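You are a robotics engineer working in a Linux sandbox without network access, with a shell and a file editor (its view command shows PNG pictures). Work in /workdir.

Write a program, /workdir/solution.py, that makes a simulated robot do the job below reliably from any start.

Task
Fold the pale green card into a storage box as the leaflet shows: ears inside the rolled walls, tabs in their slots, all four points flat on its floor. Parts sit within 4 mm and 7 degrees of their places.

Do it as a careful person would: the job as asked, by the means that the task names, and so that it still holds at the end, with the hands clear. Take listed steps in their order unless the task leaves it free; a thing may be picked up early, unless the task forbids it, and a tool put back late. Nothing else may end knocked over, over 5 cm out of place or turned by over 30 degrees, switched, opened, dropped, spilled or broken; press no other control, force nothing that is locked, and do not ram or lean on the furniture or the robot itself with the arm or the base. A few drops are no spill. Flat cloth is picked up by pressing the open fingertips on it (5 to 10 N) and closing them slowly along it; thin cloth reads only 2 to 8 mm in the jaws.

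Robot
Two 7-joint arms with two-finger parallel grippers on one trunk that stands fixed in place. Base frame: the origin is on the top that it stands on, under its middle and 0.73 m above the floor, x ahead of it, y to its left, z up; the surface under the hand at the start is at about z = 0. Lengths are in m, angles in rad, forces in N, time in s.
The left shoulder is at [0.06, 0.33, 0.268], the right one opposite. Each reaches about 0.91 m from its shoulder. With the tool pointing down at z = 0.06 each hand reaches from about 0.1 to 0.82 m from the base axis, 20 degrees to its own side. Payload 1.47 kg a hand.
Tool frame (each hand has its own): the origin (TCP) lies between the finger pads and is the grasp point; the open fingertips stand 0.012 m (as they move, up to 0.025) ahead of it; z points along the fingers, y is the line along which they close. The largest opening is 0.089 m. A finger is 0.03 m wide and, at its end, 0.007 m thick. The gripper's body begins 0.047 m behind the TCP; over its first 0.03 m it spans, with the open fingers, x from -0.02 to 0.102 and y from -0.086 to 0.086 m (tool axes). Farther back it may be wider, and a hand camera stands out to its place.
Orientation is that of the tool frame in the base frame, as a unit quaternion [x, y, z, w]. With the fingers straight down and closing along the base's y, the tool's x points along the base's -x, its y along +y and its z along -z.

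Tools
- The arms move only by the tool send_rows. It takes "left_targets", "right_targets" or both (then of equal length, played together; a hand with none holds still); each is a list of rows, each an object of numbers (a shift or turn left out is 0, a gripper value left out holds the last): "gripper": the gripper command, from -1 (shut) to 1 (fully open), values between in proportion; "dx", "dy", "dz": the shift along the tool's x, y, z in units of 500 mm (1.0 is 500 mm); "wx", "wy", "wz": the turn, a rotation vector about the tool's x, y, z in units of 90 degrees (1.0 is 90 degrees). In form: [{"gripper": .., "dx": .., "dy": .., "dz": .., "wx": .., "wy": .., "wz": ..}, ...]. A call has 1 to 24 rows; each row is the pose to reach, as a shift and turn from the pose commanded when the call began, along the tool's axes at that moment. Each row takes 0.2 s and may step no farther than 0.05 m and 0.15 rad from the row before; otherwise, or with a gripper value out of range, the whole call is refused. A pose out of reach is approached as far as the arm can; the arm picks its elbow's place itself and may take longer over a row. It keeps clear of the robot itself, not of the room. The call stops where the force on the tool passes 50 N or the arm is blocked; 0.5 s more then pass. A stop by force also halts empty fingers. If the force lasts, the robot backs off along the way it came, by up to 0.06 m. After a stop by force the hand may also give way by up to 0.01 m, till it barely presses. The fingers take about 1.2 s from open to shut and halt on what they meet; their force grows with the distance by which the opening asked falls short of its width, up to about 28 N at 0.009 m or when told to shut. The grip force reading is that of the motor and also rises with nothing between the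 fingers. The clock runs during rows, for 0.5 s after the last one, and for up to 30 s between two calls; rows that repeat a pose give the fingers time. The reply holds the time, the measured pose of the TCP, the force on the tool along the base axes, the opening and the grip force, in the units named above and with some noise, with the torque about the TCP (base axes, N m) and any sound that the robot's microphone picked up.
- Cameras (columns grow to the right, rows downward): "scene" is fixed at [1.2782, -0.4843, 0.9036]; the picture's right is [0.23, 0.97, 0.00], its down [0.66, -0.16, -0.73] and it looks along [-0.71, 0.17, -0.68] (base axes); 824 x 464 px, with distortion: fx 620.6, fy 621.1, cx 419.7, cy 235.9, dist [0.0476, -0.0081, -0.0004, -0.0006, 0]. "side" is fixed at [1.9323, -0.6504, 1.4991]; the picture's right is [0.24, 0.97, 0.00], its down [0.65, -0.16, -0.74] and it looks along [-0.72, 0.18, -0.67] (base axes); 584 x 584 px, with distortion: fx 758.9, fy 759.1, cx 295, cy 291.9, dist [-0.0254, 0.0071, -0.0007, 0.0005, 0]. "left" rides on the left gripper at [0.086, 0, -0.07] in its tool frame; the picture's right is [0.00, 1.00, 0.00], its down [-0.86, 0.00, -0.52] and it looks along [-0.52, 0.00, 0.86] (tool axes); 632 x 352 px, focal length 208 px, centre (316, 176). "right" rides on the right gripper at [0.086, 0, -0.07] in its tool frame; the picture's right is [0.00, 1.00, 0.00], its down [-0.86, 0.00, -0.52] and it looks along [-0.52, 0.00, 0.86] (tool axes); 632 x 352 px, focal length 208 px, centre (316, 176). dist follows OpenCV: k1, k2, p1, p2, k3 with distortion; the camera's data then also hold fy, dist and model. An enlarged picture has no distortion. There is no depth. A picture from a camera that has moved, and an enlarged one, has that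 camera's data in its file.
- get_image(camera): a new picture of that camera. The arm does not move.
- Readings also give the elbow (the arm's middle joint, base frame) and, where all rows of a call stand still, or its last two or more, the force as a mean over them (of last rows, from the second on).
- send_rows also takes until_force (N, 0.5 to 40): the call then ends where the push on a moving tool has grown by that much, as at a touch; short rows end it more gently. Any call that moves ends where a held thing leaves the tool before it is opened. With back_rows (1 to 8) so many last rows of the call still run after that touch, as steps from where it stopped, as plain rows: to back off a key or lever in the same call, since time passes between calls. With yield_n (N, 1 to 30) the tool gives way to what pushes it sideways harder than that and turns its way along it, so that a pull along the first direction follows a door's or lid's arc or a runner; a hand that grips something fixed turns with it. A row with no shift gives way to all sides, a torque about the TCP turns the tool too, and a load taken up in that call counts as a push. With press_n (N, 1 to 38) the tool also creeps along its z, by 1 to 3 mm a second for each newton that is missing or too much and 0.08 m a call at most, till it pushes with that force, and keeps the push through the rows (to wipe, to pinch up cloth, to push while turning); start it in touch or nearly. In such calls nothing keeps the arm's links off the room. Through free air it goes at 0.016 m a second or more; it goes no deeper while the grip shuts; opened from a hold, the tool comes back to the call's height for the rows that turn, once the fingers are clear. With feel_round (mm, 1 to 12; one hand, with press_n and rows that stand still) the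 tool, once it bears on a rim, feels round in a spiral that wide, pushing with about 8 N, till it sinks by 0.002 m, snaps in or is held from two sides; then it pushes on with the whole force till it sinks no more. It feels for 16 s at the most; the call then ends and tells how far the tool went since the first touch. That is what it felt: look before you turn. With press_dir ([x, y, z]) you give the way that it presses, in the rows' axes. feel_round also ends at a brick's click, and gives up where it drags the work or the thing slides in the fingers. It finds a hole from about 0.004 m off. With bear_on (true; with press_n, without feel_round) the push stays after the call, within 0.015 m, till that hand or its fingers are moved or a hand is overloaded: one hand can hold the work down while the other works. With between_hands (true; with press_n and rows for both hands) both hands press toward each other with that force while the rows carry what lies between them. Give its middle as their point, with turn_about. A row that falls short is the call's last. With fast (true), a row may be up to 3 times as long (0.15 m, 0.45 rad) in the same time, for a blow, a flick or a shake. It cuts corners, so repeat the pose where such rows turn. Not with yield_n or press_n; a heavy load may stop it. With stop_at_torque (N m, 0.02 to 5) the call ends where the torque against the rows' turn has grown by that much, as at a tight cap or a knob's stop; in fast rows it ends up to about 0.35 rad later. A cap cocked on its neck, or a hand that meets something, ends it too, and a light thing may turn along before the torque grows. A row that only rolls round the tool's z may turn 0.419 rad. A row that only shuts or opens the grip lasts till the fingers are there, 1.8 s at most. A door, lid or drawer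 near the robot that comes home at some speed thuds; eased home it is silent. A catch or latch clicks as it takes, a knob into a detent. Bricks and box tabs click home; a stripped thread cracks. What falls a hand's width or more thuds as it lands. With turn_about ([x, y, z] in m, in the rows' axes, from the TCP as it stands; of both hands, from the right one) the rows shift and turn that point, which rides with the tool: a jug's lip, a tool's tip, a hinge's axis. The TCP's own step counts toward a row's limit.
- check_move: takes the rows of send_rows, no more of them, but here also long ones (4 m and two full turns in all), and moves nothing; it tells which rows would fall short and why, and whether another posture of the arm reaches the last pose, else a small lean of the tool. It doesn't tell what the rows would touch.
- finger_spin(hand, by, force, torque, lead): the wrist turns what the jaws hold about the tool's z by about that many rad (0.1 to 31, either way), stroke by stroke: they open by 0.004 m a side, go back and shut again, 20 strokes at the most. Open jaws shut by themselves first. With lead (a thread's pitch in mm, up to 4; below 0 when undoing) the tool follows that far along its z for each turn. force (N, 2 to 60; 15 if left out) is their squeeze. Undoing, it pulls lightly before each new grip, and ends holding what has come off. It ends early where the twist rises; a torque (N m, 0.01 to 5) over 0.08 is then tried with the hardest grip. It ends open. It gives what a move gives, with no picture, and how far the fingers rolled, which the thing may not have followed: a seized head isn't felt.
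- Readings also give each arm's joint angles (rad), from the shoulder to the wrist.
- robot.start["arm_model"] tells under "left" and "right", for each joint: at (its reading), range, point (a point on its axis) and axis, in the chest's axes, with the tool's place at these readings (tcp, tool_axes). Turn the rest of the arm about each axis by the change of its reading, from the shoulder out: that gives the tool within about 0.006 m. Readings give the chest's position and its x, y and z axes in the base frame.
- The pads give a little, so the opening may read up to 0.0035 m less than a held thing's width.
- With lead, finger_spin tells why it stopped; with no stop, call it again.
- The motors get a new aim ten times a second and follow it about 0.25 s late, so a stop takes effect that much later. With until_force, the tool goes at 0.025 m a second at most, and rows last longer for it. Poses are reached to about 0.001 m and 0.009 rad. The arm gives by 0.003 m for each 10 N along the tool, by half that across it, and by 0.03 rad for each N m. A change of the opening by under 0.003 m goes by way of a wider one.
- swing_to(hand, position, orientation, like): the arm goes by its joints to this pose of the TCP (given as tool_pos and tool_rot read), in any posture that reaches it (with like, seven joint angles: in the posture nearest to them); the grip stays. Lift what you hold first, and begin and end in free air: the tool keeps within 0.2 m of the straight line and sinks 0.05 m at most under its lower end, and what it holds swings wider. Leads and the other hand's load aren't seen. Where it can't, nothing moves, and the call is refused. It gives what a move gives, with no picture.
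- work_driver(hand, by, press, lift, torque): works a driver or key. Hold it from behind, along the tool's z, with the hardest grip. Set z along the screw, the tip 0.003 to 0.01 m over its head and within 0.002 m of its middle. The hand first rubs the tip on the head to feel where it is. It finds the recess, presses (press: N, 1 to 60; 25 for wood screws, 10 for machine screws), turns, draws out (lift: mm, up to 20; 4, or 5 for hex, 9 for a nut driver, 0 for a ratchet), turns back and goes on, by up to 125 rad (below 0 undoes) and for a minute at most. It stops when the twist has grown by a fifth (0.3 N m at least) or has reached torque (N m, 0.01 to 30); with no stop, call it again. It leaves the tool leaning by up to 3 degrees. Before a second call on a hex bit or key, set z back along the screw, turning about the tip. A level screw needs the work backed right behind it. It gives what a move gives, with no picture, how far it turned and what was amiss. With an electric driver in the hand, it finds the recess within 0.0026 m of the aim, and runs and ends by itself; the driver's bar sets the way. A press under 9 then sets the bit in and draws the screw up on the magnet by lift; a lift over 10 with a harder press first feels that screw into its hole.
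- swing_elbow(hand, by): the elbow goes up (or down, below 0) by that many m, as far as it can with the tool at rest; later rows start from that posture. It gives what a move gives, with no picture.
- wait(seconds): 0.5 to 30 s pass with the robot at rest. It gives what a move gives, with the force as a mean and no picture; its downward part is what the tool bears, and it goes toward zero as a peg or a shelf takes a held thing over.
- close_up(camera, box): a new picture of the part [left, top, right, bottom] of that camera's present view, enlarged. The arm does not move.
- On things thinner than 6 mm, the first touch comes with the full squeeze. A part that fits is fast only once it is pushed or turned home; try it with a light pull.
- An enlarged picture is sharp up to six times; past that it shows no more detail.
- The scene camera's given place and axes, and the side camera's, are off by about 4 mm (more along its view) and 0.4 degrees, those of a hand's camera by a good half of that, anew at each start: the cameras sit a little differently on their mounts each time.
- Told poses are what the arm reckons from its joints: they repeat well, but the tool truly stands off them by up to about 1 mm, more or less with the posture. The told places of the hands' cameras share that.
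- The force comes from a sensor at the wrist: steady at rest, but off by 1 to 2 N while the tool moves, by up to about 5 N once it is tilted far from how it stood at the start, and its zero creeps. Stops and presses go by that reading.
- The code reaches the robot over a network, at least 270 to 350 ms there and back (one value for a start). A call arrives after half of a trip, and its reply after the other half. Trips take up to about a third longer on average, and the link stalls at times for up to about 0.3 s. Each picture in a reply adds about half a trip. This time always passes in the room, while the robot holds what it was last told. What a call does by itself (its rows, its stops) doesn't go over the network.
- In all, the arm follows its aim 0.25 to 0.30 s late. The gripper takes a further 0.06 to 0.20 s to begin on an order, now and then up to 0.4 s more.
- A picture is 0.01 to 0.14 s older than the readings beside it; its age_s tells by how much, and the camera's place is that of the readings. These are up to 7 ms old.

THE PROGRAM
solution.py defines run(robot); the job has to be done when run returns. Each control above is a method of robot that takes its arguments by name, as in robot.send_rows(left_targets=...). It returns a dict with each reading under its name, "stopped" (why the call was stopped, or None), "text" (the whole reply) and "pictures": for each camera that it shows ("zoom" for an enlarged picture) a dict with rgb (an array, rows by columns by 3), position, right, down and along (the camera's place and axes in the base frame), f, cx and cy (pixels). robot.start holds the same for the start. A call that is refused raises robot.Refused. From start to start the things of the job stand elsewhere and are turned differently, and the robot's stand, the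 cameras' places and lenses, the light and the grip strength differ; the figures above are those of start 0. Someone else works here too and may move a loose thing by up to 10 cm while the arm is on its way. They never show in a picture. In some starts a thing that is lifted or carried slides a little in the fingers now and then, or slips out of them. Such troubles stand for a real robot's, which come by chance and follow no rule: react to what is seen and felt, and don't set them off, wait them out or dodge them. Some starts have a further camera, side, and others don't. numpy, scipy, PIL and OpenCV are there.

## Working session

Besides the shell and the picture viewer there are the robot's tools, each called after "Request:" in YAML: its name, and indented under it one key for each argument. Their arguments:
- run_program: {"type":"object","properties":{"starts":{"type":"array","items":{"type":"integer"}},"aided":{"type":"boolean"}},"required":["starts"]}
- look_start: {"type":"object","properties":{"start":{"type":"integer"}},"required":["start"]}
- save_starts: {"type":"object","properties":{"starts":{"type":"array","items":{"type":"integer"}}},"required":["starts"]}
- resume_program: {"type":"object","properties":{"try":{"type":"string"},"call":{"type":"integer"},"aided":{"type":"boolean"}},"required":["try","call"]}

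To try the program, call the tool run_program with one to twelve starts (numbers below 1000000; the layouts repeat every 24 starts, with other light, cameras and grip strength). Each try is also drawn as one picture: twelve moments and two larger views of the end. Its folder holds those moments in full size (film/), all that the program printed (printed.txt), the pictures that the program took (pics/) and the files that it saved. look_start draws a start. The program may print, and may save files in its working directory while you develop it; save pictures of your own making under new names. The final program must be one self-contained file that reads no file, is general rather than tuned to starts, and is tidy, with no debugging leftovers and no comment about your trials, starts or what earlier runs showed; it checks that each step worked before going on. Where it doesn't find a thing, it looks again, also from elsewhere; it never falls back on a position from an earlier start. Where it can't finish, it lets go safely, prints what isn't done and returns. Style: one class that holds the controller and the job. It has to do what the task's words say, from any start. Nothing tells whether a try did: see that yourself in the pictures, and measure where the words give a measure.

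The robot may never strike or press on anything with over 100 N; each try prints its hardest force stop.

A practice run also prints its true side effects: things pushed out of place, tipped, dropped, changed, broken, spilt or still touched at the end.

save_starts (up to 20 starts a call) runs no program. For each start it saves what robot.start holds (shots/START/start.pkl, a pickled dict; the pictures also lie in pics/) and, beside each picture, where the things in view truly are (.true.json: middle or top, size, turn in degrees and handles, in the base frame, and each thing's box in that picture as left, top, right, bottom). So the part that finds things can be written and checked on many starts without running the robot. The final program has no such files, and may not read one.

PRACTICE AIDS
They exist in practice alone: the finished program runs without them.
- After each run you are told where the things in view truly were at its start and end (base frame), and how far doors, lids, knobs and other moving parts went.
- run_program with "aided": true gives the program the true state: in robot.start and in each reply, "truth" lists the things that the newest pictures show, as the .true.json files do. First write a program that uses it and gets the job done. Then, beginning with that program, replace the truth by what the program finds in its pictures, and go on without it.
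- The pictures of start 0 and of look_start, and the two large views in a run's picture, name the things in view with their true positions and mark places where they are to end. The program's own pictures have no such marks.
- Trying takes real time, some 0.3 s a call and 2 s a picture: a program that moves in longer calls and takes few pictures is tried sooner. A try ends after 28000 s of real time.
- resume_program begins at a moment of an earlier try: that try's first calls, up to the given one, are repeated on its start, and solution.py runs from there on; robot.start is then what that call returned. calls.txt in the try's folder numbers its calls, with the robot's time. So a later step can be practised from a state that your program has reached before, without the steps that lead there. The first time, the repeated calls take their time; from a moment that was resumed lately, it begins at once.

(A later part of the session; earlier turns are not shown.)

```bash
cd /workdir && cat src/a_head.py src/b_sight.py src/c_robot.py
```

```text
"""Fold the pale green card into a storage box.

The arm nearer the card does the folding, always at the same spot of the board, while the
other arm holds the card down. Each flap is creased, raised, rolled in and pressed till its
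tab clicks; then the box is turned to bring the next flap to that spot. The eared flaps come
first. Card springs back, so every crease is bent well past the angle that it has to keep.

Lengths are in mm and angles in degrees. A flap's frame has its origin on the board under the
middle of the floor, x along the flap and z up. The board's frame has y toward the leaflet.
"""
import re

import cv2
import numpy as np
from scipy.optimize import least_squares
from scipy.spatial.transform import Rotation

UP = np.array([0.0, 0.0, 1.0])
HANDS = ('left', 'right')
ATTEMPTS, MISHAPS = 4, 10

# The card. Flaps 0 and 2 have ears; a flap is a wall, a rim, an inner wall and a point.
FLOOR = 55.0
EARED_FLAP = ((50, 52.5, 52.5), (5, 50.5, 50.5), (47, 50.5, 47), (45, 47, 2))  # length, half widths
PLAIN_FLAP = ((50, 56, 56), (5, 47.7, 47.7), (47, 47.7, 47), (45, 47, 2))
EAR_OUTLINE = ((2, 0), (48, 0), (48, 20), (38, 40), (2, 40))
EAR_CREASE, EAR_LENGTH = 52.5, 40.0
WALL_CREASE, RIM_CREASE, INNER_CREASE, POINT_CREASE, TIP = 55.0, 105.0, 110.0, 157.0, 202.0
WALL_MIDDLE, WALL_TOP = 52.5, 52.0

# Angles of a flap's wall, rim, inner wall and point.
FLAT, ROLLED = (0, 0, 0, 0), (88, 90, 90, -88)
CREASED, LEANING, UNLATCHED = (48, 30, 42, -54), (58, 118, 62, -58), (89, 72, 102, -80)
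HALF_CREASED = [(wall, bend / 3, 2 * bend / 3, point - bend) for wall in (1, 22)
                for bend in (3, 18, 36, 54, 72, 90) for point in (25, 50, 75)]

# The board, and the line across it where the leaflet stands.
BOARD_TOP, BOARD_HALF_WIDTH, BOARD_FRONT, LEAFLET_FOOT = 9.0, 240.0, -267.5, 70.0

# The robot.
FULL_OPENING, FINGER_HALF_WIDTH, CAMERA_OFFSET, CAMERA_HEIGHT = 88.8, 15.0, 86.0, 94.0
HOLDER_LEAN, WRIST_RANGE, OVER_LEAFLET, OVER_CARD = 45.0, 140.0, 340.0, 190.0
SWING_HEIGHT, FLIPPED_WRIST = 400.0, 1.9
HOOK_LEAN, HOOK_DEPTH, RIM_SLOPE = 14.0, 2.8, 3.0
HOLDING_FORCE, CREASING_FORCE, SEATING_FORCE, LEVELLING_FORCE = 12.0, 17.0, 17.0, 22.0
MOUNT_ERROR = np.array([2.5, 2.5, 3.5, 0.25, 0.25, 0.25])

# Extent in x and y, and cell size, of the maps in which things are sought.
PLAN, CELL = ((-100.0, 1000.0), (-900.0, 900.0)), 4.0


def wrap(angle):
    return (angle + 180.0) % 360.0 - 180.0


def heading(angle):
    """The horizontal unit vector at this angle."""
    return np.array([np.cos(np.radians(angle)), np.sin(np.radians(angle)), 0.0])


def bearing(vector):
    return np.degrees(np.arctan2(vector[1], vector[0]))


def rotation(degrees):
    return Rotation.from_rotvec(degrees, degrees=True).as_matrix()


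def rotation_vector(matrix):
    return Rotation.from_matrix(matrix).as_rotvec(degrees=True)


def to_base(frame, points):
    """Points of a frame (x, y, yaw) that lies on the board, in the base frame."""
    axes = np.array([heading(frame[2]), heading(frame[2] + 90), UP])
    return np.asarray(points, float) @ axes + [frame[0], frame[1], BOARD_TOP]


def to_frame(frame, points):
    axes = np.array([heading(frame[2]), heading(frame[2] + 90), UP])
    return (np.asarray(points, float) - [frame[0], frame[1], BOARD_TOP]) @ axes.T


def flap_frame(card, flap):
    return np.array([card[0], card[1], card[2] + 90 * flap])


def around(crease, angle, radius):
    """Distance and height of a point that swings round a crease of the flat card."""
    x, z, _ = radius * heading(angle)
    return crease + x, 1 + z


def point_crease(angles):
    """Distance and height of the point's crease on a flap that is folded by these angles."""
    lengths = np.diff([WALL_CREASE, RIM_CREASE, INNER_CREASE, POINT_CREASE])
    x, z, _ = lengths @ [heading(slope) for slope in np.cumsum(angles[:3])]
    return WALL_CREASE + x, 1 + z


def card_panels(card, folds, flaps=range(4)):
    """The corners of the floor and of each panel of these flaps, 2 mm thick, in the base frame."""
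    def slab(frame, outline, normal):
        return to_base(frame, np.vstack([outline + normal, outline - normal]))

    square = np.array([(-FLOOR, -FLOOR, 1), (FLOOR, -FLOOR, 1), (FLOOR, FLOOR, 1), (-FLOOR, FLOOR, 1)])
    panels, across = [slab(card, square, UP)], np.array([0.0, 1.0, 0.0])
    for flap in flaps:
        frame, angles, start = flap_frame(card, flap), folds[flap], np.array([WALL_CREASE, 0, 1])
        slopes = [heading(a)[[0, 2, 1]] for a in np.cumsum(angles[:4])]
        normals = [np.array([-slope[2], 0, slope[0]]) for slope in slopes]
        for side, ear in zip((-1, 1), angles[4:] if flap % 2 == 0 else ()):
            cos, sin, _ = heading(ear)
            out = side * cos * across + sin * normals[0]
            outline = start + side * EAR_CREASE * across + np.array(EAR_OUTLINE) @ [slopes[0], out]
            panels.append(slab(frame, outline, cos * normals[0] - side * sin * across))
        for (length, near, far), slope, normal in zip(PLAIN_FLAP if flap % 2 else EARED_FLAP, slopes, normals):
            end = start + length * slope
            outline = np.array([start - near * across, end - far * across, end + far * across, start + near * across])
            panels.append(slab(frame, outline, normal))
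            start = end
    return panels


def finger_reach(opening):
    """How far the fingertips stand ahead of the TCP."""
    return np.sqrt(55.0 ** 2 - (opening / 2 - 9.0) ** 2) - 29.9


def tool_axes(camera, lean=(0, 0, 0)):
    """Fingers down with the camera toward this bearing, then leant by a rotation vector."""
    return rotation(lean) @ np.column_stack([heading(camera), heading(camera - 90), -UP])


def tool_pose(frame, tip, camera, opening=0.0, lean=0.0, lean_toward=0.0):
    """TCP, axes and opening that put the middle of the fingertips at a point of a frame."""
    axes = tool_axes(frame[2] + camera, lean * heading(frame[2] + lean_toward + 90))
    return to_base(frame, tip) - axes[:, 2] * finger_reach(opening), axes, opening


def pad_pose(frame, pad, x, z, camera, opening):
    """The pose with the end of the outer (pad 1) or inner (pad -1) finger's pad at x, z."""
    return tool_pose(frame, (x - pad * opening / 2, 0, z), camera, opening)


def project(view, points, mount=np.zeros(6)):
    """Pixels of base-frame points; mount is the shift and turn of the camera on its mount."""
    axes = np.array([view['right'], view['down'], view['along']])
    local = (points - 1000 * np.asarray(view['position'])) @ axes.T
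    local = local + np.cross(np.radians(mount[3:]), local) + mount[:3]
    x, y = np.moveaxis(np.clip(local[..., :2] / np.maximum(local[..., 2:], 5.0), -3, 3), -1, 0)
    k1, k2, p1, p2, k3 = view.get('dist', np.zeros(5))
    r2 = np.minimum(x * x + y * y, 1.0)
    scale = 1 + r2 * (k1 + r2 * (k2 + r2 * k3))
    u = x * scale + 2 * p1 * x * y + p2 * (r2 + 2 * x * x)
    v = y * scale + 2 * p2 * x * y + p1 * (r2 + 2 * y * y)
    return np.stack([view['f'] * u + view['cx'], view.get('fy', view['f']) * v + view['cy']], -1) - 0.5


def sample(image, pixels):
    pixels = pixels.astype(np.float32)
    return cv2.remap(image, pixels[..., 0], pixels[..., 1], cv2.INTER_LINEAR)


def fill(shape, outlines):
    """A mask of the convex hulls of these sets of pixels."""
    mask = np.zeros(shape, np.uint8)
    for outline in outlines:
        cv2.fillConvexPoly(mask, cv2.convexHull(np.round(outline * 16).astype(np.int32)), 1, shift=4)
    return mask


def classify(view):
    """The view with maps of greenness, yellowness and of what looks like card and board.

    Wood, board and paper are all about equally green by this measure, so the bulk of the
    picture gives its zero whatever the camera's colour cast. Glare washes the green out,
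    so whatever glares may be card too.
    """
    r, g, b = np.moveaxis(np.asarray(view['rgb'], np.float32) + 4, -1, 0)
    neutral = r ** 0.6 * b ** 0.4
    green = g - neutral * np.percentile(cv2.blur(g / neutral, (5, 5)), 35)
    light, yellow = cv2.blur(g, (3, 3)), cv2.blur(np.log(r / b), (3, 3))
    glare = cv2.dilate((light > 250).astype(np.uint8), np.ones((3, 3))) > 0
    bright = np.percentile(light, 90) * (1 + glare.mean() / 2)
    card = (cv2.blur(green, (3, 3)) > 0.075 * light + 2) & (yellow < 0.9) & (light > 0.2 * bright)
    board = (light > 0.22 * bright) & (light < 0.66 * bright) & (yellow < np.median(yellow)) & ~card
    return dict(view, green=green, yellow=yellow, light=g, glare=glare, card=card, pale=card | glare, board=board)


def plan(view, layer):
    """A map of the view as it lies on the board's plane, all over the robot's reach."""
    x, y = np.meshgrid(*(np.arange(low, high, CELL) for low, high in PLAN))
    return sample(layer.astype(np.float32), project(view, np.dstack([x, y, np.full_like(x, BOARD_TOP)])))


def search(views, layers, shape, place, yaws):
    """The frame in which a shape best fits these maps. Its parallax is taken as at place."""
    plans = [plan(view, layer) for view, layer in zip(views, layers)]
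    half, best = int(330 / CELL), (-np.inf, None)
    for yaw in yaws:
        parts, score = shape((*place[:2], yaw)), 0
        for view, evidence in zip(views, plans):
            eye = 1000 * np.asarray(view['position'])
            shadows = [eye + (part - eye) * (eye[2] - BOARD_TOP) / (eye[2] - part[:, 2:]) for part in parts]
            mask = fill((2 * half + 1,) * 2, [(shadow[:, :2] - place[:2]) / CELL + half for shadow in shadows])
            template = 2.0 * mask - cv2.dilate(mask, np.ones((13, 13)))
            score = score + cv2.filter2D(evidence, -1, template.astype(np.float32), borderType=cv2.BORDER_CONSTANT)
        _, peak, _, (column, row) = cv2.minMaxLoc(score)
        if peak > best[0]:
            best = peak, np.array([PLAN[0][0] + column * CELL, PLAN[1][0] + row * CELL, yaw])
    return best[1]


def search_card(views, folds, place, yaws):
    layers = [1.0 * view['card'] - view['board'] for view in views]
    return search(views, layers, lambda card: card_panels(card, folds), place, yaws)


def search_board(views, card):
    """The board's frame, from its part in front of the leaflet."""
    depth, middle = (LEAFLET_FOOT - BOARD_FRONT) / 2, (LEAFLET_FOOT + BOARD_FRONT) / 2
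    corners = np.array([(-1, -1, 0), (1, -1, 0), (1, 1, 0), (-1, 1, 0)]) * [BOARD_HALF_WIDTH, depth, 0]
    layers = [1.5 * (view['card'] | view['board']) - 0.5 for view in views]
    frame = search(views, layers, lambda frame: [to_base(frame, corners)], card, np.arange(0, 180, 2))
    strip = np.mgrid[-180:181:10, depth + 10:depth + 50:10, 0:1].T.reshape(1, -1, 3)

    def yellowness(yaw):
        points = to_base((*frame[:2], yaw), strip)
        return sum(sample(view['yellow'] - np.median(view['yellow']), project(view, points)).sum() for view in views)

    frame[2] = min(frame[2], frame[2] + 180, key=yellowness)
    return np.array([*to_base(frame, (0, -middle, 0))[:2], frame[2]])


def outline(view, card, folds, mount):
    """Points on the card's outline in this view, with their outward normals in the picture.

    A flap that is half folded stands at uncertain angles, so it gives no points.
    """
    panels = card_panels(card, folds, [flap for flap in range(4) if tuple(folds[flap, :4]) in (FLAT, ROLLED)])
    corners = [project(view, panel, mount) for panel in panels]
    covered = fill(view['card'].shape, [project(view, panel, mount) for panel in card_panels(card, folds)])
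    points, normals = [], []
    for panel, pixels in zip(panels, corners):
        hull = cv2.convexHull(pixels.astype(np.float32), returnPoints=False).ravel()
        for a, b in zip(hull, np.roll(hull, -1)):
            (du, dv), length = pixels[b] - pixels[a], np.linalg.norm(pixels[b] - pixels[a])
            for fraction in np.arange(2, min(length, 300) - 2, 2.5) / length:
                points.append(panel[a] + fraction * (panel[b] - panel[a]))
                normals.append((dv / length, -du / length))
    points, normals = np.reshape(points, (-1, 3)), np.reshape(normals, (-1, 2))
    outside = project(view, points, mount)[:, None] + normals[:, None] * np.array([[2.0], [4.0]])
    free = sample(1 - covered, outside).all(1) if len(points) else []
    return points[free], normals[free]


def edges(view, card, folds, mount, span):
    """Outline points, normals and the pixels within span of them where the green or the glare ends."""
    points, normals = outline(view, card, folds, mount)
    if not len(points):
        return points, normals, normals
    pixels, offsets = project(view, points, mount), np.arange(-span - 3, span + 3.1, 0.5)
    lines = pixels[:, None] + normals[:, None] * offsets[:, None]
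    glare, on_card = (sample(view[layer].astype(np.float32), lines) for layer in ('glare', 'pale'))
    green = np.where(glare.any(1)[:, None], sample(view['light'], lines) / 5, sample(view['green'], lines))
    within = sample(np.ones_like(view['green']), lines)
    drop = (green[:, 4:-8] + green[:, 2:-10] - green[:, 8:-4] - green[:, 10:-2]) / 2
    drop *= (on_card[:, 1:-11] > 0.5) & (on_card[:, 12:] < 0.5) & (within[:, 12:] > 0.99)
    at = drop.argmax(1)[:, None] + 6
    profile = np.take_along_axis(green, at + np.arange(-5, 6), 1)
    inner, outer = profile[:, :2].mean(1), profile[:, -2:].mean(1)
    share = (profile[:, 2:-2].mean(1) - outer) / np.maximum(inner - outer, 1e-6)
    found = (drop.max(1) > 6) & (inner - outer > 6) & (share > 0) & (share < 1)
    ends = pixels + normals * (offsets[at[:, 0]] + 3.5 * (share - 0.5))[:, None]
    return points[found], normals[found], ends[found]


def fit(views, card, folds, mount, calibrate=False):
    """The card's frame from its outline, the camera's mount, and the share of the outline that fits.

    Walls may lean a little, so a miss counts for less the higher up it is.
    """
    def misses(trial):
        frame, trial_mount = trial[:3], trial[3:] if calibrate else mount
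        return np.concatenate([np.sum((project(view, to_base(frame, points), trial_mount) - ends) * normals, 1)
                               / (1 + points[:, 2] / 30) for view, points, normals, ends in matches])

    def errors(trial):
        return np.r_[weights * misses(trial), 1.5 * trial[3:] / MOUNT_ERROR if calibrate else 0]

    values = np.r_[card, mount] if calibrate else card
    for span in (9, 6, 4, 3, 2, 2):
        matches = []
        for view in views:
            points, normals, ends = edges(view, card, folds, mount, span)
            matches.append((view, to_frame(card, points), normals, ends))
        for _ in range(2):
            weights = 1 / np.hypot(1, 4 * misses(values) / span)
            values = least_squares(errors, values).x
        card, mount = values[:3], values[3:] if calibrate else mount
    expected = 0
    for view in views:
        points, normals = outline(view, card, folds, mount)
        if len(points):
            unhidden = (view['pale'] | view['board']).astype(np.uint8)
            expected += int(sample(unhidden, (project(view, points, mount) - 3 * normals)[None]).sum())
    return card, mount, np.sum(np.abs(misses(values)) < 1.2) / max(expected, 80)


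def agreement(view, card, folds, mount):
    """How well the picture agrees with the card folded like this."""
    mask = fill(view['card'].shape, [project(view, panel, mount) for panel in card_panels(card, folds)])
    return int(np.sum(view['pale'][mask > 0])) - int(np.sum(view['board'][mask > 0]))


class BoxFolder:
    """Controls the robot and does the job. A step that fails raises RuntimeError."""

    def __init__(self, robot):
        self.robot = robot
        self.readings = dict(robot.start)
        self.aim = {hand: self.pose(hand) for hand in HANDS}
        self.grip = dict.fromkeys(HANDS)
        self.shoulder, self.home = {}, {}
        for hand in HANDS:
            point = np.dot(robot.start['arm_model'][hand]['point'][0], robot.start['chest axes'])
            self.shoulder[hand] = 1000 * (point + robot.start['chest position'])
        self.worker = self.holder = None
        self.card = self.board = self.station = None
        self.mount = np.zeros(6)
        self.folds = np.zeros((4, 6))
        self.flap, self.clicks = 0, [0, 0, 0, 0]
        self.ready = self.holding = False

    # Moving the arms

    def call(self, control, **arguments):
        reply = getattr(self.robot, control)(**arguments)
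        self.readings.update(reply)
        self.clicks[self.flap] += 'click' in reply['text']
        return reply

    def pose(self, hand):
        axes = Rotation.from_quat(self.readings[hand + '_tool_rot']).as_matrix()
        return 1000 * np.array(self.readings[hand + '_tool_pos']), axes

    def force(self, hand):
        return np.array(self.readings[hand + '_force'])

    def opening(self, hand):
        return 1000 * self.readings[hand + '_opening']

    def move(self, hand, poses, step=40.0, gripping=False, **options):
        """Go through poses (TCP, axes, opening) in rows of at most step. True if a touch ended it.

        It fails if the card leaves the fingers only where they are meant to be gripping it.
        """
        path, (start, start_axes) = [], self.aim[hand]
        for goal, axes, opening in poses:
            turn = rotation_vector(start_axes.T @ axes)
            count = int(max(np.linalg.norm(goal - start) / step, np.linalg.norm(turn) / 7.5) * 0.999) + 1
            for part in np.arange(1, count + 1) / count:
                path.append((start + part * (goal - start), start_axes @ rotation(part * turn), opening))
            start, start_axes = goal, axes
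        while path:
            rows, (start, start_axes) = [], self.aim[hand]
            for goal, axes, opening in path[:24]:
                values = [*(goal - start) @ start_axes / 500, *rotation_vector(start_axes.T @ axes) / 90]
                rows.append(dict(zip(('dx', 'dy', 'dz', 'wx', 'wy', 'wz'), map(float, values))))
                if opening not in (None, self.grip[hand]):
                    self.grip[hand] = opening
                    rows[-1]['gripper'] = float(np.clip(2 * opening / FULL_OPENING - 1, -1, 1))
            reply = self.call('send_rows', **{hand + '_targets': rows}, **options)
            self.aim[hand], stopped, done = (goal, axes), reply['stopped'], len(rows)
            astray = np.linalg.norm(self.pose(hand)[0] - goal) > (4 if 'out of reach' in reply['text'] else 30)
            if stopped or astray or 'press_n' in options:
                self.aim[hand], self.grip[hand] = self.pose(hand), None
            if stopped and 'until_force' in options:
                return True
            if stopped and 'held thing' in stopped and not gripping:
                done = int(re.search(r'row (\d+)', stopped).group(1))
            elif stopped or astray:
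                raise RuntimeError(f"the {hand} arm fell short of its aim ({stopped or 'out of reach'})")
            path = path[done:]
        return False

    def shifted(self, hand, shift, opening=None):
        return self.aim[hand][0] + shift, self.aim[hand][1], opening

    def rise(self, hand, height):
        if self.aim[hand][0][2] < height - 1:
            self.move(hand, [self.shifted(hand, (height - self.aim[hand][0][2]) * UP)])

    def posture(self, hand, position, axes):
        """Bearing and distance from the shoulder, height, twist of the wrist and lean of a pose."""
        offset, side = position - self.shoulder[hand], np.cross(axes[:, 2], UP)
        lean = side / max(np.linalg.norm(side), 1e-9) * np.degrees(np.arcsin(min(np.linalg.norm(side), 1)))
        twist = wrap(bearing(rotation(-lean) @ axes[:, 0]) - bearing(offset))
        return np.r_[bearing(offset), np.hypot(*offset[:2]), position[2], twist, lean]

    def note_home(self, hand):
        """Keep the arm's present posture, high over its present place, as the one to come back to."""
        self.home[hand] = dict(position=[*self.readings[hand + '_tool_pos'][:2], SWING_HEIGHT / 1000],
                               orientation=self.readings[hand + '_tool_rot'], like=self.readings[hand + '_joint angles'])

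    def swing_home(self, hand):
        """Turn a flipped wrist back over, which rows cannot do."""
        self.attempt(lambda: self.rise(hand, SWING_HEIGHT))
        self.call('swing_to', hand=hand, **self.home[hand])
        self.aim[hand] = self.pose(hand)

    def travel(self, hand, pose, height=OVER_CARD):
        """Go to a pose by way of this height, turning the wrist the way round that it can."""
        self.rise(hand, height)
        if hand in self.home and abs(self.readings[hand + '_joint angles'][4]) > FLIPPED_WRIST:
            self.swing_home(hand)
        start, goal = self.posture(hand, *self.aim[hand]), self.posture(hand, *pose[:2])
        wrist = np.degrees(self.readings[hand + '_joint angles'][6]) * (1 if hand == 'left' else -1)
        start[3], goal[2] = wrist + wrap(start[3] - wrist), max(goal[2], height)
        change = np.abs(goal - start)
        count = int(max(change[0] / 3, *change[1:3] / 35, (change[0] + change[3]) / 6.5, *change[4:] / 5)) + 1
        way = []
        for direction, distance, z, twist, *lean in np.linspace(start, goal, count + 1)[1:]:
            position = self.shoulder[hand] * [1, 1, 0] + distance * heading(direction) + z * UP
            way.append((position, tool_axes(direction + twist, lean), pose[2]))
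        self.move(hand, way + [pose] * 3, 45)
        self.aim[hand] = self.pose(hand)
        self.move(hand, [pose])

    def touch(self, hand, depth, force=1.5):
        """Lower the hand till it touches, and tell how far it sank."""
        start, axes = self.aim[hand]
        if not self.move(hand, [self.shifted(hand, -depth * UP)], 1.0, until_force=force):
            raise RuntimeError(f'the {hand} hand felt nothing under it')
        sunk = start[2] - self.pose(hand)[0][2]
        self.aim[hand] = start - sunk * UP, axes
        return sunk

    def bear_down(self, hand, force, rows=4):
        """Lower the hand till it presses with a force, and tell how high its fingertips then are."""
        for _ in range(16):
            missing = force - self.force(hand)[2]
            if missing < 1:
                position, axes = self.pose(hand)
                return position[2] + axes[2, 2] * finger_reach(self.opening(hand)) - BOARD_TOP
            self.move(hand, [self.shifted(hand, -min(0.4 * missing, 3) * UP)] * rows)
        raise RuntimeError(f'the {hand} hand felt nothing under it')
```

```bash
cd /workdir && cat dev/mk.py dev/m2.py dev/m6.py dev/ed.py dev/walls.py dev/l.sh; ls runs | tail -30
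```

```text
"""mk.py final | mk.py dev [main.py [run call]]"""
import sys,glob,pickle
src=''.join(open(f).read() for f in sorted(glob.glob('/workdir/src/[a-z]_*.py')))
if sys.argv[1]=='dev':
    main=open(sys.argv[2]).read() if len(sys.argv)>2 else 'def main(s):\n    s.run()\n'
    state=None
    if len(sys.argv)>3:
        f=glob.glob(f'/workdir/runs/{sys.argv[3]}*/**/states.pkl',recursive=True); print(f); f=sorted(f)[0]
        state=pickle.load(open(f,'rb'))[int(sys.argv[4])]
    src+=open('/workdir/dev/hook.py').read()+f'STATE={state!r}\n'+main
open('/workdir/solution.py','w').write(src); compile(src,'solution.py','exec'); print(len(src.splitlines()),'lines')
MISHAPS=4
def main(s):
    s.run(); s.snap('end',0,25,70)
LAY={0: (0.513, -0.325), 1: (0.385, 0.436), 2: (0.512, -0.332), 3: (0.519, -0.34), 4: (0.4, 0.457), 5: (0.525, -0.328), 6: (0.514, -0.325), 7: (0.515, -0.316), 8: (0.525, -0.328), 9: (0.417, 0.476), 10: (0.385, 0.438), 11: (0.499, -0.318), 12: (0.526, -0.318), 13: (0.401, 0.444), 14: (0.529, -0.314), 15: (0.52, -0.322), 16: (0.326, 0.427), 17: (0.567, -0.343), 18: (0.529, -0.325), 19: (0.367, 0.455), 20: (0.511, -0.322), 21: (0.532, -0.355), 22: (0.555, -0.271), 23: (0.38, 0.469)}

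SHIFT={23:(100,0),13:(0,-95),6:(0,-95)}
SLIP={4:'abcd',10:'cdef',12:'efab'}
SLOPE={23:3,13:0,6:6,4:3,10:6,12:0,9:3,22:3,1:6,16:0,3:3,17:6}
MISHAPS=8
def rims(s):
    c=s.call('get_image',camera='scene'); a=dict(s.seen); s.call('get_image',camera=s.worker); a.update(s.seen)
    return ' '.join(k[0]+':'+','.join('%.1f'%a[f'{k} {p}']['now'] if f'{k} {p}' in a else '?' for p in ('wall','rim','inner wall')) for k in ('left','right','back','front'))
def main(s):
    global RIM_SLOPE,LEVELLING_FORCE
    tr=s.robot.start['truth']; tr=tr.get('things',tr) if isinstance(tr,dict) else tr
    c=[t for t in tr if t['name']=='pale green storage box'][0]['centre']
    lay=min(LAY,key=lambda k:np.hypot(LAY[k][0]-c[0],LAY[k][1]-c[1])); print({'layout':lay})
    RIM_SLOPE=SLOPE.get(lay,3)
    if lay in SHIFT:
        s.find_things(); old=s.card.copy(); goal=old+SHIFT[lay][0]*heading(s.board[2])+SHIFT[lay][1]*heading(s.board[2]+90)
        for _ in range(2): s.attempt(lambda:s.drag(goal)); s.look()
        s.card=old
    if lay in SLIP:
        todo=dict(zip((0,2,1,3),SLIP[lay])); move=s.move
        def slipping(hand,poses,step=40.0,gripping=False,**o):
            k=todo.get(s.flap); n=len(poses); cut=None
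            if gripping and s.snapping and k:
                cut={('e',10):6,('a',10):10,('b',17):1,('c',17):17,('d',20):4,('f',20):6}.get((k,n))
            if cut is None: return move(hand,poses,step,gripping,**o)
            del todo[s.flap]; move(hand,poses[:cut],step,gripping,**o); move(hand,[s.shifted(hand,0,14)]*3+[s.shifted(hand,45*UP,14)])
            raise RuntimeError('SLIP '+k)
        s.move=slipping
    s.needs_seat=lambda flap,clicks: flap==1 or s.clicks[flap]==clicks
    level=s.level_rim; s.level_rim=lambda flap:None
    s.run()
    if s.unfinished(): return
    print('RIMS before',RIM_SLOPE,rims(s))
    for LEVELLING_FORCE in (15,22,30):
        for flap in range(4): s.attempt(lambda:level(flap))
        s.look(); print('RIMS',LEVELLING_FORCE,rims(s))
    s.snap('end',0,25,70)
def sub(p,a,b,n=1):
    s=open(p).read(); assert s.count(a)>=1,(p,a); open(p,'w').write(s.replace(a,b) if n==0 else s.replace(a,b,n))
def between(p,a,b,new):
    s=open(p).read(); i=s.index(a); j=s.index(b,i) if b else len(s); open(p,'w').write(s[:i]+new+s[j:])
H,S,R,J=['/workdir/src/'+f for f in('a_head.py','b_sight.py','c_robot.py','d_job.py')]
"""walls.py run [starts]: one line per wall"""
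import sys,re,glob
run='%03d'%int(sys.argv[1])
for d in sorted(glob.glob(f'/workdir/runs/{run}_start*'),key=lambda d:int(d.split('start')[1])):
    st=d.split('start')[1]
    if sys.argv[2:] and st not in sys.argv[2:]: continue
    try: L=open(d+'/log.txt').read().split('\n')
    except Exception: print(st,'no log'); continue
    print('==',st,L[0][:60] if L[0].startswith('{') else '')
    last={}; out=''; phase=None; done=set()
    for l in L:
        if '> crease_flap' in l: out=''; phase='c'; cur=None
        if '> roll_flap' in l: out+=' |R'; phase='r'
        if l.startswith(('depth','seat','ramp')): out+=' <'+re.sub(r'\s+',' ',l.replace('depth','d').replace('ramp','').replace('True','T').replace('False','F'))+'>'
        if 'click' in l and 'heard' in l: out+=' K'
        if 'held thing' in l: out+=' h'
        if '!!' in l and 'fold_flap' not in l: print('   ',out,'\n   ',l[:170]); out=''
        if 'snap' in l and phase:
            for s,a in re.findall(r'([lrbf]):([-0-9?,]+)',l):
                if s not in done:
                    a=a.split(',')[:4]
                    if a[0] not in '?' and a[1]!='?' and (abs(int(a[1]))>3): cur=s; t=','.join(a[1:3]); out+=' '+t if not out.endswith(t) else ''
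        if ' look ' in l and phase=='r':
            print('  ',cur,out); out=''; phase=None
            m=re.search(r'\] \[([^\]]*)\]',l)
            if m and len([x for x in m.group(1).split() if float(x)==88])>len(done): done.add(cur)
    print('  ',[l for l in L if l.startswith('END')][0][:150])
#!/bin/bash
# l.sh run start [from to]
f=/workdir/runs/$(printf %03d $1)_start$2/log.txt; [ -f $f ] || f=$(ls -d /workdir/runs/$(printf %03d $1)_*/log.txt | head -1)
if [ -n "$3" ]; then awk -v a=$3 -v b=${4:-9999} '{match($0,/[0-9]+/); n=substr($0,RSTART,RLENGTH)+0; if(n>=a&&n<=b)print}' $f | sed 's/ FH.*//; s/  */ /g' | cut -c1-150; else grep -v '^    ' $f | grep -v '> fold_\|> hold\|edge \[' | cut -c1-200; fi
060_start25
060_start26
060_start27
060_start28
060_start29
060_start33
060_start34
061_start105
061_start118
061_start26
061_start28
061_start34
061_start37
061_start40
061_start47
061_start51
061_start53
061_start54
061_start97
063_start105
063_start118
063_start34
063_start47
063_start52
063_start60
063_start61
063_start65
063_start75
063_start78
063_start97
```

```bash
cd /workdir && for s in 105 118 47 60 61 65 75 78 97; do echo == $s; grep -h "RIMS\|layout\|Trouble" runs/063_start$s/printed.txt | cut -c1-200; done; grep -n "level_rim" runs/063_start97/log.txt | head -20; cat dev/hook.py
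```

```text
== 105
{'layout': 9}
RIMS before 3 l:88.7,88.4,90.8 r:88.7,90.8,88.3 b:89.4,90.9,88.3 f:89.4,91.4,87.7
RIMS 15 l:90.1,94.1,85.1 r:88.5,96.6,82.5 b:89.4,91.4,87.7 f:89.4,91.4,87.8
RIMS 22 l:91.3,93.4,85.7 r:88.6,96.7,82.5 b:89.4,91.9,87.3 f:89.4,91.4,87.8
Trouble: the left hand felt nothing under it
RIMS 30 l:91.2,93.4,85.8 r:89.3,95.9,83.3 b:89.4,95.6,83.6 f:89.4,92.5,86.7
== 118
{'layout': 22}
RIMS before 3 l:88.5,92.8,86.3 r:88.5,90.9,88.2 b:89.4,91.1,88.0 f:89.4,91.2,88.0
RIMS 15 l:88.6,95.2,83.9 r:88.6,95.0,84.2 b:89.4,91.0,88.1 f:89.4,91.5,87.7
RIMS 22 l:88.8,96.4,82.8 r:88.7,96.4,82.7 b:89.4,91.0,88.2 f:89.4,92.5,86.7
Trouble: the right hand felt nothing under it
RIMS 30 l:89.0,96.2,82.9 r:89.0,96.1,83.0 b:89.4,92.1,87.0 f:89.4,93.2,86.0
== 47
{'layout': 23}
RIMS before 3 l:88.2,90.8,88.4 r:88.2,91.8,87.4 b:89.4,89.4,89.8 f:89.4,84.7,94.4
RIMS 15 l:89.3,95.2,84.0 r:88.3,96.9,82.3 b:89.4,90.0,89.1 f:89.4,87.4,91.8
RIMS 22 l:91.2,93.4,85.8 r:88.5,96.7,82.5 b:89.4,91.8,87.3 f:89.4,89.6,89.6
Trouble: the left hand felt nothing under it
RIMS 30 l:91.1,93.4,85.8 r:89.3,95.9,83.2 b:89.4,95.4,83.7 f:89.4,91.9,87.3
== 60
{'layout': 12}
Trouble: SLIP e
Trouble: SLIP f
Trouble: SLIP a
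Trouble: SLIP b
Trouble: the card is not between the fingers
RIMS before 0 l:88.7,93.1,86.1 r:88.7,93.0,86.2 b:89.4,92.0,87.1 f:89.4,91.6,87.5
RIMS 15 l:88.7,95.5,83.6 r:88.7,93.4,85.8 b:89.4,91.9,87.2 f:89.4,91.6,87.6
RIMS 22 l:88.8,96.4,82.8 r:88.8,96.3,82.8 b:89.4,92.4,86.8 f:89.4,91.3,87.9
Trouble: the right hand felt nothing under it
RIMS 30 l:88.9,96.2,82.9 r:88.9,96.3,82.9 b:89.4,92.3,86.9 f:89.4,91.6,87.5
== 61
{'layout': 13}
RIMS before 0 l:89.1,91.1,88.0 r:89.1,91.0,88.1 b:89.4,93.3,85.8 f:89.4,94.3,84.8
RIMS 15 l:90.8,91.3,87.9 r:89.0,94.0,85.2 b:89.4,93.3,85.9 f:89.4,94.3,84.9
RIMS 22 l:91.3,93.0,86.2 r:89.0,96.2,82.9 b:89.4,93.8,85.4 f:89.4,93.9,85.3
Trouble: the left hand felt nothing under it
RIMS 30 l:91.2,93.0,86.1 r:89.1,96.1,83.0 b:89.4,94.3,84.9 f:89.4,93.5,85.7
== 65
{'layout': 17}
RIMS before 6 l:88.9,94.4,84.7 r:88.9,94.3,84.8 b:89.4,93.4,85.8 f:89.4,92.7,86.4
RIMS 15 l:88.9,96.1,83.1 r:88.9,96.1,83.1 b:89.4,93.3,85.9 f:89.4,92.7,86.5
RIMS 22 l:89.1,96.0,83.2 r:89.1,96.0,83.1 b:89.4,94.3,84.9 f:89.4,93.1,86.1
Trouble: the right hand felt nothing under it
RIMS 30 l:89.3,95.8,83.4 r:89.3,95.8,83.3 b:89.4,95.3,83.9 f:89.4,94.2,85.0
== 75
{'layout': 3}
RIMS before 3 l:88.7,94.2,85.0 r:88.7,94.1,85.0 b:89.4,92.5,86.7 f:89.4,91.2,88.0
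RIMS 15 l:88.7,96.4,82.7 r:88.7,96.3,82.8 b:89.4,92.0,87.2 f:89.4,91.1,88.0
RIMS 22 l:88.8,96.4,82.7 r:88.8,96.3,82.8 b:89.4,92.7,86.4 f:89.4,91.1,88.1
Trouble: the right hand felt nothing under it
RIMS 30 l:89.0,96.1,83.0 r:89.0,96.1,83.0 b:89.4,93.1,86.1 f:89.4,92.2,87.0
== 78
{'layout': 6}
RIMS before 6 l:88.7,92.1,87.1 r:88.7,92.6,86.6 b:89.4,92.1,87.1 f:89.4,91.5,87.6
RIMS 15 l:88.7,96.3,82.8 r:88.7,96.3,82.9 b:89.4,92.1,87.1 f:89.4,91.5,87.7
RIMS 22 l:88.8,96.3,82.8 r:88.8,96.3,82.8 b:89.4,92.7,86.4 f:89.4,91.7,87.5
Trouble: the right hand felt nothing under it
RIMS 30 l:89.0,96.1,83.0 r:89.0,96.1,83.0 b:89.4,92.7,86.4 f:89.4,92.6,86.6
== 97
{'layout': 1}
RIMS before 6 l:88.6,88.2,91.0 r:88.6,91.3,87.9 b:89.4,91.1,88.0 f:89.4,91.1,88.1
RIMS 15 l:89.3,95.5,83.7 r:88.5,96.7,82.4 b:89.4,91.3,87.9 f:89.4,91.0,88.2
RIMS 22 l:91.2,93.3,85.8 r:88.7,96.5,82.6 b:89.4,92.3,86.8 f:89.4,91.1,88.1
Trouble: the left hand felt nothing under it
RIMS 30 l:91.2,93.3,85.8 r:89.3,95.9,83.3 b:89.4,95.5,83.6 f:89.4,92.6,86.6


# ---------------- dev hook ----------------
import pickle, traceback
np.set_printoptions(precision=1, suppress=True, linewidth=170)
LOC={'floor':(0,0),'left wall':(80,0),'right wall':(-80,0),'left rim':(107.5,0),'right rim':(-107.5,0),'back wall':(0,-80),'front wall':(0,80),'back rim':(0,-107.5),'front rim':(0,107.5),'left inner wall':(133.5,0),'right inner wall':(-133.5,0),'back inner wall':(0,-133.5),'front inner wall':(0,133.5)}
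PIV={'left wall':(55,0),'right wall':(-55,0),'back wall':(0,-55),'front wall':(0,55)}
KEEP=('home','aim','grip','shoulder','worker','holder','card','ready','board','station','mount','folds','holding','clicks','flap')
class Dev(BoxFolder):
    def __init__(s,robot,state=None):
        s.n=0; s.seen={}; s.states={}; s.verbose=False; s.snapping=False; s.depth=0
        if state:
            s.robot=robot; s.readings=dict(state['readings']); s.readings.update(robot.start); s.n=state['n']
            for k,v in state.items():
                if k not in('readings','n'): setattr(s,k,v)
        else: super().__init__(robot)
    def call(s,control,**kw):
        s.n+=1
        rep=super().call(control,**kw)
        tr=rep.get('truth')
        if tr:
            if isinstance(tr,dict): tr=tr.get('things',tr)
            s.seen={t['name'].replace('pale green storage box','').strip() or 'floor':t for t in tr}
        ex=[l for l in rep['text'].split('\n') if l and not l.startswith(('time_s','left_','right_','chest','left joints allow','right joints allow')) and 'cx and cy' not in l]
        ex=[l for l in ex if l!='taken' and 'by as much as was asked' not in l and not('until_force' in kw and 'stopped' in l.lower())]
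        ex=[l for l in ex if 'hardest press' not in l]
        if ex and control in('send_rows','swing_elbow'): s.log(f'  <{s.n}>',' | '.join(ex)[:260])
        return rep
    def move(s,hand,poses,step=40.0,gripping=False,**o):
        r=super().move(hand,poses,step,gripping,**o)
        if s.holder and s.station is not None:
            K=s.frame_now(); p,R=s.pose(hand); A=np.array([heading(K[2]),heading(K[2]+90),UP])
            s.log(f'    [{s.n}] {hand[0]} tip',to_frame(K,p+R[:,2]*finger_reach(s.opening(hand))),'err',A@(p-s.aim[hand][0]),'F',A@s.force(hand),'o',round(s.opening(hand),1),'FH',A@s.force(s.holder),'q',np.array(s.readings[hand+'_joint angles'])[[2,4,5,6]])
        if s.snapping and hand==s.worker and (len(poses)>4 or step==6): s.snap()
        s.save(); return r
    def bear_down(s,hand,force,rows=4):
        h=super().bear_down(hand,force,rows)
        s.log('seat' if force>8 else 'depth',round(h,1),round(s.force(hand)[2]))
        if force>8: s.snap()
        return h
    def log(s,*a):
        if s.verbose: builtins.print(*a)
        print(*a,file=LOG)
    def frame_now(s):
        return flap_frame(s.card,min(range(4),key=lambda f:abs(wrap(s.card[2]+90*f-s.station[2]))))
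    def save(s):
        st={k:getattr(s,k) for k in KEEP+EXTRA if hasattr(s,k)}; st['n']=s.n
        st['readings']={k:v for k,v in s.readings.items() if k not in('pictures','truth','text')}
        s.states[s.n]=pickle.dumps(st)
    def true_card(s):
        T=s.seen; A=[];B=[]
        for k,t in T.items():
            side=k.split()[0]
            if k in PIV and 'pivot' in t: A.append(PIV[k]); B.append(t['pivot'])
            flat=abs(T.get(side+' wall',{'now':9}).get('now',9))<1.5 and abs(t.get('now',0))<1.5
            if k in LOC and (k=='floor' or flat): A.append(LOC[k]); B.append(t['centre'])
        if len(A)<2: return None
        A=np.array([complex(*a) for a in A]); B=np.array([complex(*a[:2]) for a in B])*1e3
        r=np.sum((B-B.mean())*np.conj(A-A.mean())); r/=abs(r); c=B.mean()-r*A.mean()
        return np.array([c.real,c.imag,np.degrees(np.angle(r))])
    def angles(s):
        out=[]
        for side in ('left','right','back','front'):
            a=[s.seen.get(f'{side} {p}',{}).get('now') for p in ('wall','rim','inner wall','point')+(('near ear','far ear') if side in('left','right') else ())]
            if any(v and abs(v)>1 for v in a): out.append(side[0]+':'+','.join('?' if v is None else str(round(v)) for v in a))
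        return ' '.join(out)+(f" tilt {s.seen['floor'].get('tilt')}" if s.seen.get('floor',{}).get('tilt') else '')
    def report(s,tag):
        T=s.true_card(); e=''
        if T is not None and s.card is not None:
            e=s.card-T; e[2]=wrap(2*e[2])/2
        b=np.r_[to_frame(s.board,to_base(s.card,(0,0,0)))[:2],wrap(s.card[2]-s.board[2])] if s.board is not None else ''
        s.log(f"[{s.n} t{s.readings['time_s']:.0f}] {tag} card {b} err {e} {s.angles()}"); s.save()
    def snap(s,tag='',x=40,z=25,half=90):
        c=s.__dict__.setdefault('_scene',None) or s.call('get_image',camera='scene')['pictures']['scene']; s._scene=c
        P=to_base(s.frame_now(),(x,0,z)); u,w=project(c,P); a=c['f']*half/np.linalg.norm(P-1000*np.array(c['position'])); H,W=c['rgb'].shape[:2]; b=a*W/H
        s.call('close_up',camera='scene',box=[int(max(0,u-b)),int(max(0,w-a)),int(min(W,u+b)),int(min(H,w+a))]); s.log(f'    [{s.n}] snap {tag}',s.angles()); s.save()
EXTRA=()
import io,builtins
LOG=io.StringIO()
def print(*a,**k):
    builtins.print(*a,**k)
    if 'file' not in k: builtins.print(*a,file=LOG)
_fit=fit
def fit(views,card,folds,mount,calibrate=False):
    r=_fit(views,card,folds,mount,calibrate); Q.append(round(float(r[2]),2)); return r
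Q=[]
SNAP=('crease_flap','roll_flap')
def traced(name):
    f=getattr(BoxFolder,name)
    def g(s,*a,**k):
        if name not in('look','catch_edge'): s.log(f"[{s.n}] > {name}",[x for x in a if not callable(x)])
        s.save(); Q.clear()
        if name in SNAP: s.snapping=True
        try: r=f(s,*a,**k)
        except RuntimeError as e: print(f'[{s.n}] !! {name}: {e}'); raise
        finally:
            if name in SNAP: s.snapping=False
        if name in('look','calibrate','fold_ears'): s.report(f'{name} q{Q} {s.folds[:,0]}'+(f' half {s.folds[s.flap,:4]}' if 0<s.folds[s.flap,0]<48 else '')+(f' mount {s.mount}' if name=='calibrate' else '')+(f' ears {s.folds[a[0],4:]}' if name=='fold_ears' else ''))
        if name=='catch_edge': s.log(f'[{s.n}]   edge',np.array(r))
        if name=='hold': K=s.frame_now(); s.log('  FH',np.array([heading(K[2]),heading(K[2]+90),UP])@s.force(s.holder),'q',np.array(s.readings[s.holder+'_joint angles']))
        return r
    setattr(Dev,name,g)
for _n in ('look','calibrate','hold','drag','carry','catch_edge','fold_ear','fold_ears','pinch_point','regrip_point','crease_flap','roll_flap','fold_flap'):
    if hasattr(BoxFolder,_n): traced(_n)
def run(robot):
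    s=Dev(robot,STATE and pickle.loads(STATE))
    try: main(s)
    except Exception as e:
        print(traceback.format_exc()[-500:] if not isinstance(e,RuntimeError) else 'GAVE UP')
        try: s.snap('fail')
        except Exception: pass
    finally: print('END',s.n,s.angles(),s.folds[:,0]); pickle.dump(s.states,open('states.pkl','wb')); open('log.txt','w').write(LOG.getvalue())
```

```bash
cd /workdir && diff <(sed -n '/def regrip_point/,/def roll_flap/p' bak/061/d_job.py) <(sed -n '/def regrip_point/,/def roll_flap/p' src/d_job.py); grep -n "grip_margin" bak/061/*.py; python dev/walls.py 63 52 34 60 | cut -c1-220; python dev/walls.py 61 28 34| cut -c1-220
```

```text
7,8c7
<             z += upward + self.grip_margin(flap)
<             return pad_pose(frame, 1, x + outward, z, self.away_from_holder(frame, 90), opening)
---
>             return pad_pose(frame, 1, x + outward, z + upward, self.away_from_holder(frame, 90), opening)
20a20,34
>     def lay_flap_down(self):
>         """Press the gripped flap to the board and tell how far up its point the fingertips are.
> 
>         Fingers too near the crease leave the tab no room to swing, so they then slide up.
>         """
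>         self.move(self.worker, [self.shifted(self.worker, -4 * UP)] * 4)
>         for lift in (14, 20, 26, 26):
>             depth = self.bear_down(self.worker, 4.5) - 0.5
>             if depth > 3.5:
>                 return depth
>             loosening = [self.shifted(self.worker, 0, 8)] * 4 + [self.shifted(self.worker, lift * UP)] * 2
>             self.move(self.worker, loosening + [self.shifted(self.worker, lift * UP, 0)] * 5, 8)
>             self.check_grip()
>         raise RuntimeError('the fingers leave the tab no room to swing')
> 
26,30c40
<         self.grips[flap] += 1
<         self.move(self.worker, [self.shifted(self.worker, -4 * UP)] * 4)
<         depth = self.bear_down(self.worker, 4.5) - 0.5
<         if depth < 3.5:
<             raise RuntimeError('the fingers leave the tab no room to swing')
---
>         depth = self.lay_flap_down()
bak/061/d_job.py:307:    def grip_margin(self, flap):
bak/061/d_job.py:331:        height = 13 + self.grip_margin(flap)
bak/061/d_job.py:342:            z += upward + self.grip_margin(flap)
== 34 {'layout': 10}
     <d 6.9 5> 30,16 18,86 
    [93] !! crease_flap: SLIP c
     <d 2.4 6> 7,2 <d 2.2 4> 8,12 <d 1.7 4> 8,0 
    [167] !! crease_flap: the left hand felt nothing under it
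     <d 2.4 4> 8,3 <d 2.4 4> 10,10 <d 2.2 4> 9,5 <d 3.4 6> 9,5 
    [260] !! crease_flap: the fingers leave the tab no room to swing
     <d 1.9 4> 8,6 <d 2.3 9> 10,11 <d 2.2 5> 9,5 
    [354] !! crease_flap: the left hand felt nothing under it
     <d 2.5 5> 9,3 <d 2.5 4> 10,10 <d 2.3 6> 8,5 
    [446] !! crease_flap: the left hand felt nothing under it
     <d 2.3 4> 8,1 <d 2.2 6> 10,9 <d 2.1 7> 9,5 
    [539] !! crease_flap: the left hand felt nothing under it
   l  <d 2.1 6> 8,-1 <d 1.9 6> 9,10 <d 2.1 6> 9,5 <d 4.3 4> 18,32 14,90 17,64 |R 25,89 54,123 73,110 <seat 4.6 24> 73,110 <seat 5.2 18> 73,110 <seat 5.3 23> 74,109 <seat 5.7 19> 74,109 <seat 4.6 22> 72,110 <seat 3.8 34> 
     <d 6.7 6> 28,15 20,84 
    [786] !! crease_flap: SLIP d
   r  <d 10.3 4> 10,36 24,76 14,52 11,40 |R 30,87 57,117 h 73,108 K <seat 3.9 16> 95,86 94,85
     <d 4.9 6> 7,7 
    [901] !! crease_flap: SLIP e
   END 904 l:?,?,?,?,81,83 r:89,95,84,-88,82,84 f:?,0,0,52 [88.  1. 88.  0.]
== 52 {'layout': 4}
     <d 12.2 6> 33,16 
    [79] !! crease_flap: SLIP a
   l  <d 2.6 6> 8,1 <d 2.7 6> 9,2 <d 2.9 7> 10,3 <d 7.0 5> 31,15 20,83 21,59 |R 30,84 71,101 K 92,90 <seat 4.2 19> 95,86 95,84
     <d 11.8 9> 33,15 
    [304] !! crease_flap: SLIP b
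   r  <d 14.8 5> 30,20 19,85 18,63 |R 30,86 60,113 K 95,87 <seat 4.3 19> 95,87 94,85
     <d 10.4 5> 26,16 27,75 
    [412] !! crease_flap: SLIP c
     <d 3.0 4> 5,6 <d 2.5 4> 7,14 <d 2.4 5> 6,9 
    [492] !! crease_flap: the left hand felt nothing under it
     
    [534] !! pinch_point: the card is not between the fingers
     
    [576] !! pinch_point: the card is not between the fingers
     h h 
    [598] !! regrip_point: the left arm fell short of its aim (stopped in row 11 (left hand): the held thing left the tool; the commanded pose is now the measured one)
     h h 
    [640] !! pinch_point: the card is not between the fingers
   END 645 l:88,90,89,-86,81,82 r:88,94,85,-87,82,? f:-1,6,17,90 [88.  1. 88.  0.]
== 60 {'layout': 12}
     <d 8.5 4> 9,9 
    [108] !! crease_flap: SLIP e
   l  <d 10.9 4> 28,16 21,82 22,58 |R 33,84 71,101 K h 94,88 <seat 4.3 16> 97,84 97,82
     <d 9.0 5> 28,15 23,81 31,63 
    [306] !! crease_flap: SLIP f
   r  |R 19,42 36,82 76,92 h K h 95,87 <seat 4.6 18> 95,86 95,84
     <d 6.8 5> 17,15 
    [398] !! crease_flap: SLIP a
   f  <d 7.2 5> 25,15 27,74 26,54 |R 37,79 66,110 K 89,91 <seat 4.6 19> 95,86 <seat 4.3 25> 96,84 94,85
     <d 8.2 4> 30,17 
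    [542] !! crease_flap: SLIP b
     
    [584] !! pinch_point: the card is not between the fingers
   b  <d 3.3 5> 6,5 <d 4.7 6> 27,20 17,86 18,64 |R 27,89 47,128 K 84,97 <seat 4.9 16> 93,88 93,87 92,87
   END 843 l:89,96,83,?,?,89 r:89,96,83,?,89,89 b:89,92,87,? f:89,92,88,? [88. 88. 88. 88.]
== 28 {'layout': 4}
     <d 7.4 4> 29,15 
    [99] !! crease_flap: SLIP a
     <d 1.6 4> 
    [148] !! crease_flap: the fingers leave the tab no room to swing
   l  <d 5.0 5> 31,14 22,83 22,58 |R 31,82 71,100 K h 94,85 <seat 3.6 19> 96,85 <seat 3.1 25> 96,84 95,84
     <d 7.0 5> 28,15 
    [338] !! crease_flap: SLIP b
   r  <d 19.6 5> 28,20 17,87 16,63 |R 28,87 50,123 h K 93,89 <seat 3.2 17> 93,88 <seat 3.1 26> 95,85 93,86
     <d 7.9 4> 28,15 28,75 
    [454] !! crease_flap: SLIP c
   f  <d 12.5 4> 16,32 22,82 18,62 |R 29,86 43,129 K 82,99 <seat 4.8 18> 82,99 <seat 2.8 21> 89,92 91,90 90,90
     <d 6.9 5> 28,16 27,77 
    [579] !! crease_flap: SLIP d
   b  <d 19.9 5> 15,32 19,60 |R 29,87 48,128 K 94,87 <seat 3.8 27> 94,86 <seat 1.5 35> 96,85 92,87
   END 645 l:89,90,89,?,89,89 r:89,91,88,?,?,89 b:89,92,87,? f:89,89,90,? [88. 88. 88. 88.]
== 34 {'layout': 10}
     <d 7.5 5> 29,16 22,83 
    [90] !! crease_flap: SLIP c
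     <d 2.4 4> 
    [125] !! crease_flap: the fingers leave the tab no room to swing
     <d 2.0 4> 
    [179] !! crease_flap: the fingers leave the tab no room to swing
     <d 2.1 8> 
    [232] !! crease_flap: the fingers leave the tab no room to swing
     <d 2.3 6> 
    [286] !! crease_flap: the fingers leave the tab no room to swing
     <d 1.8 5> 
    [341] !! crease_flap: the fingers leave the tab no room to swing
     <d 1.9 5> 
    [396] !! crease_flap: the fingers leave the tab no room to swing
     <d 2.0 5> 
    [449] !! crease_flap: the fingers leave the tab no room to swing
   END 456 l:0,8,5,49,81,84 [1. 0. 0. 0.]
```

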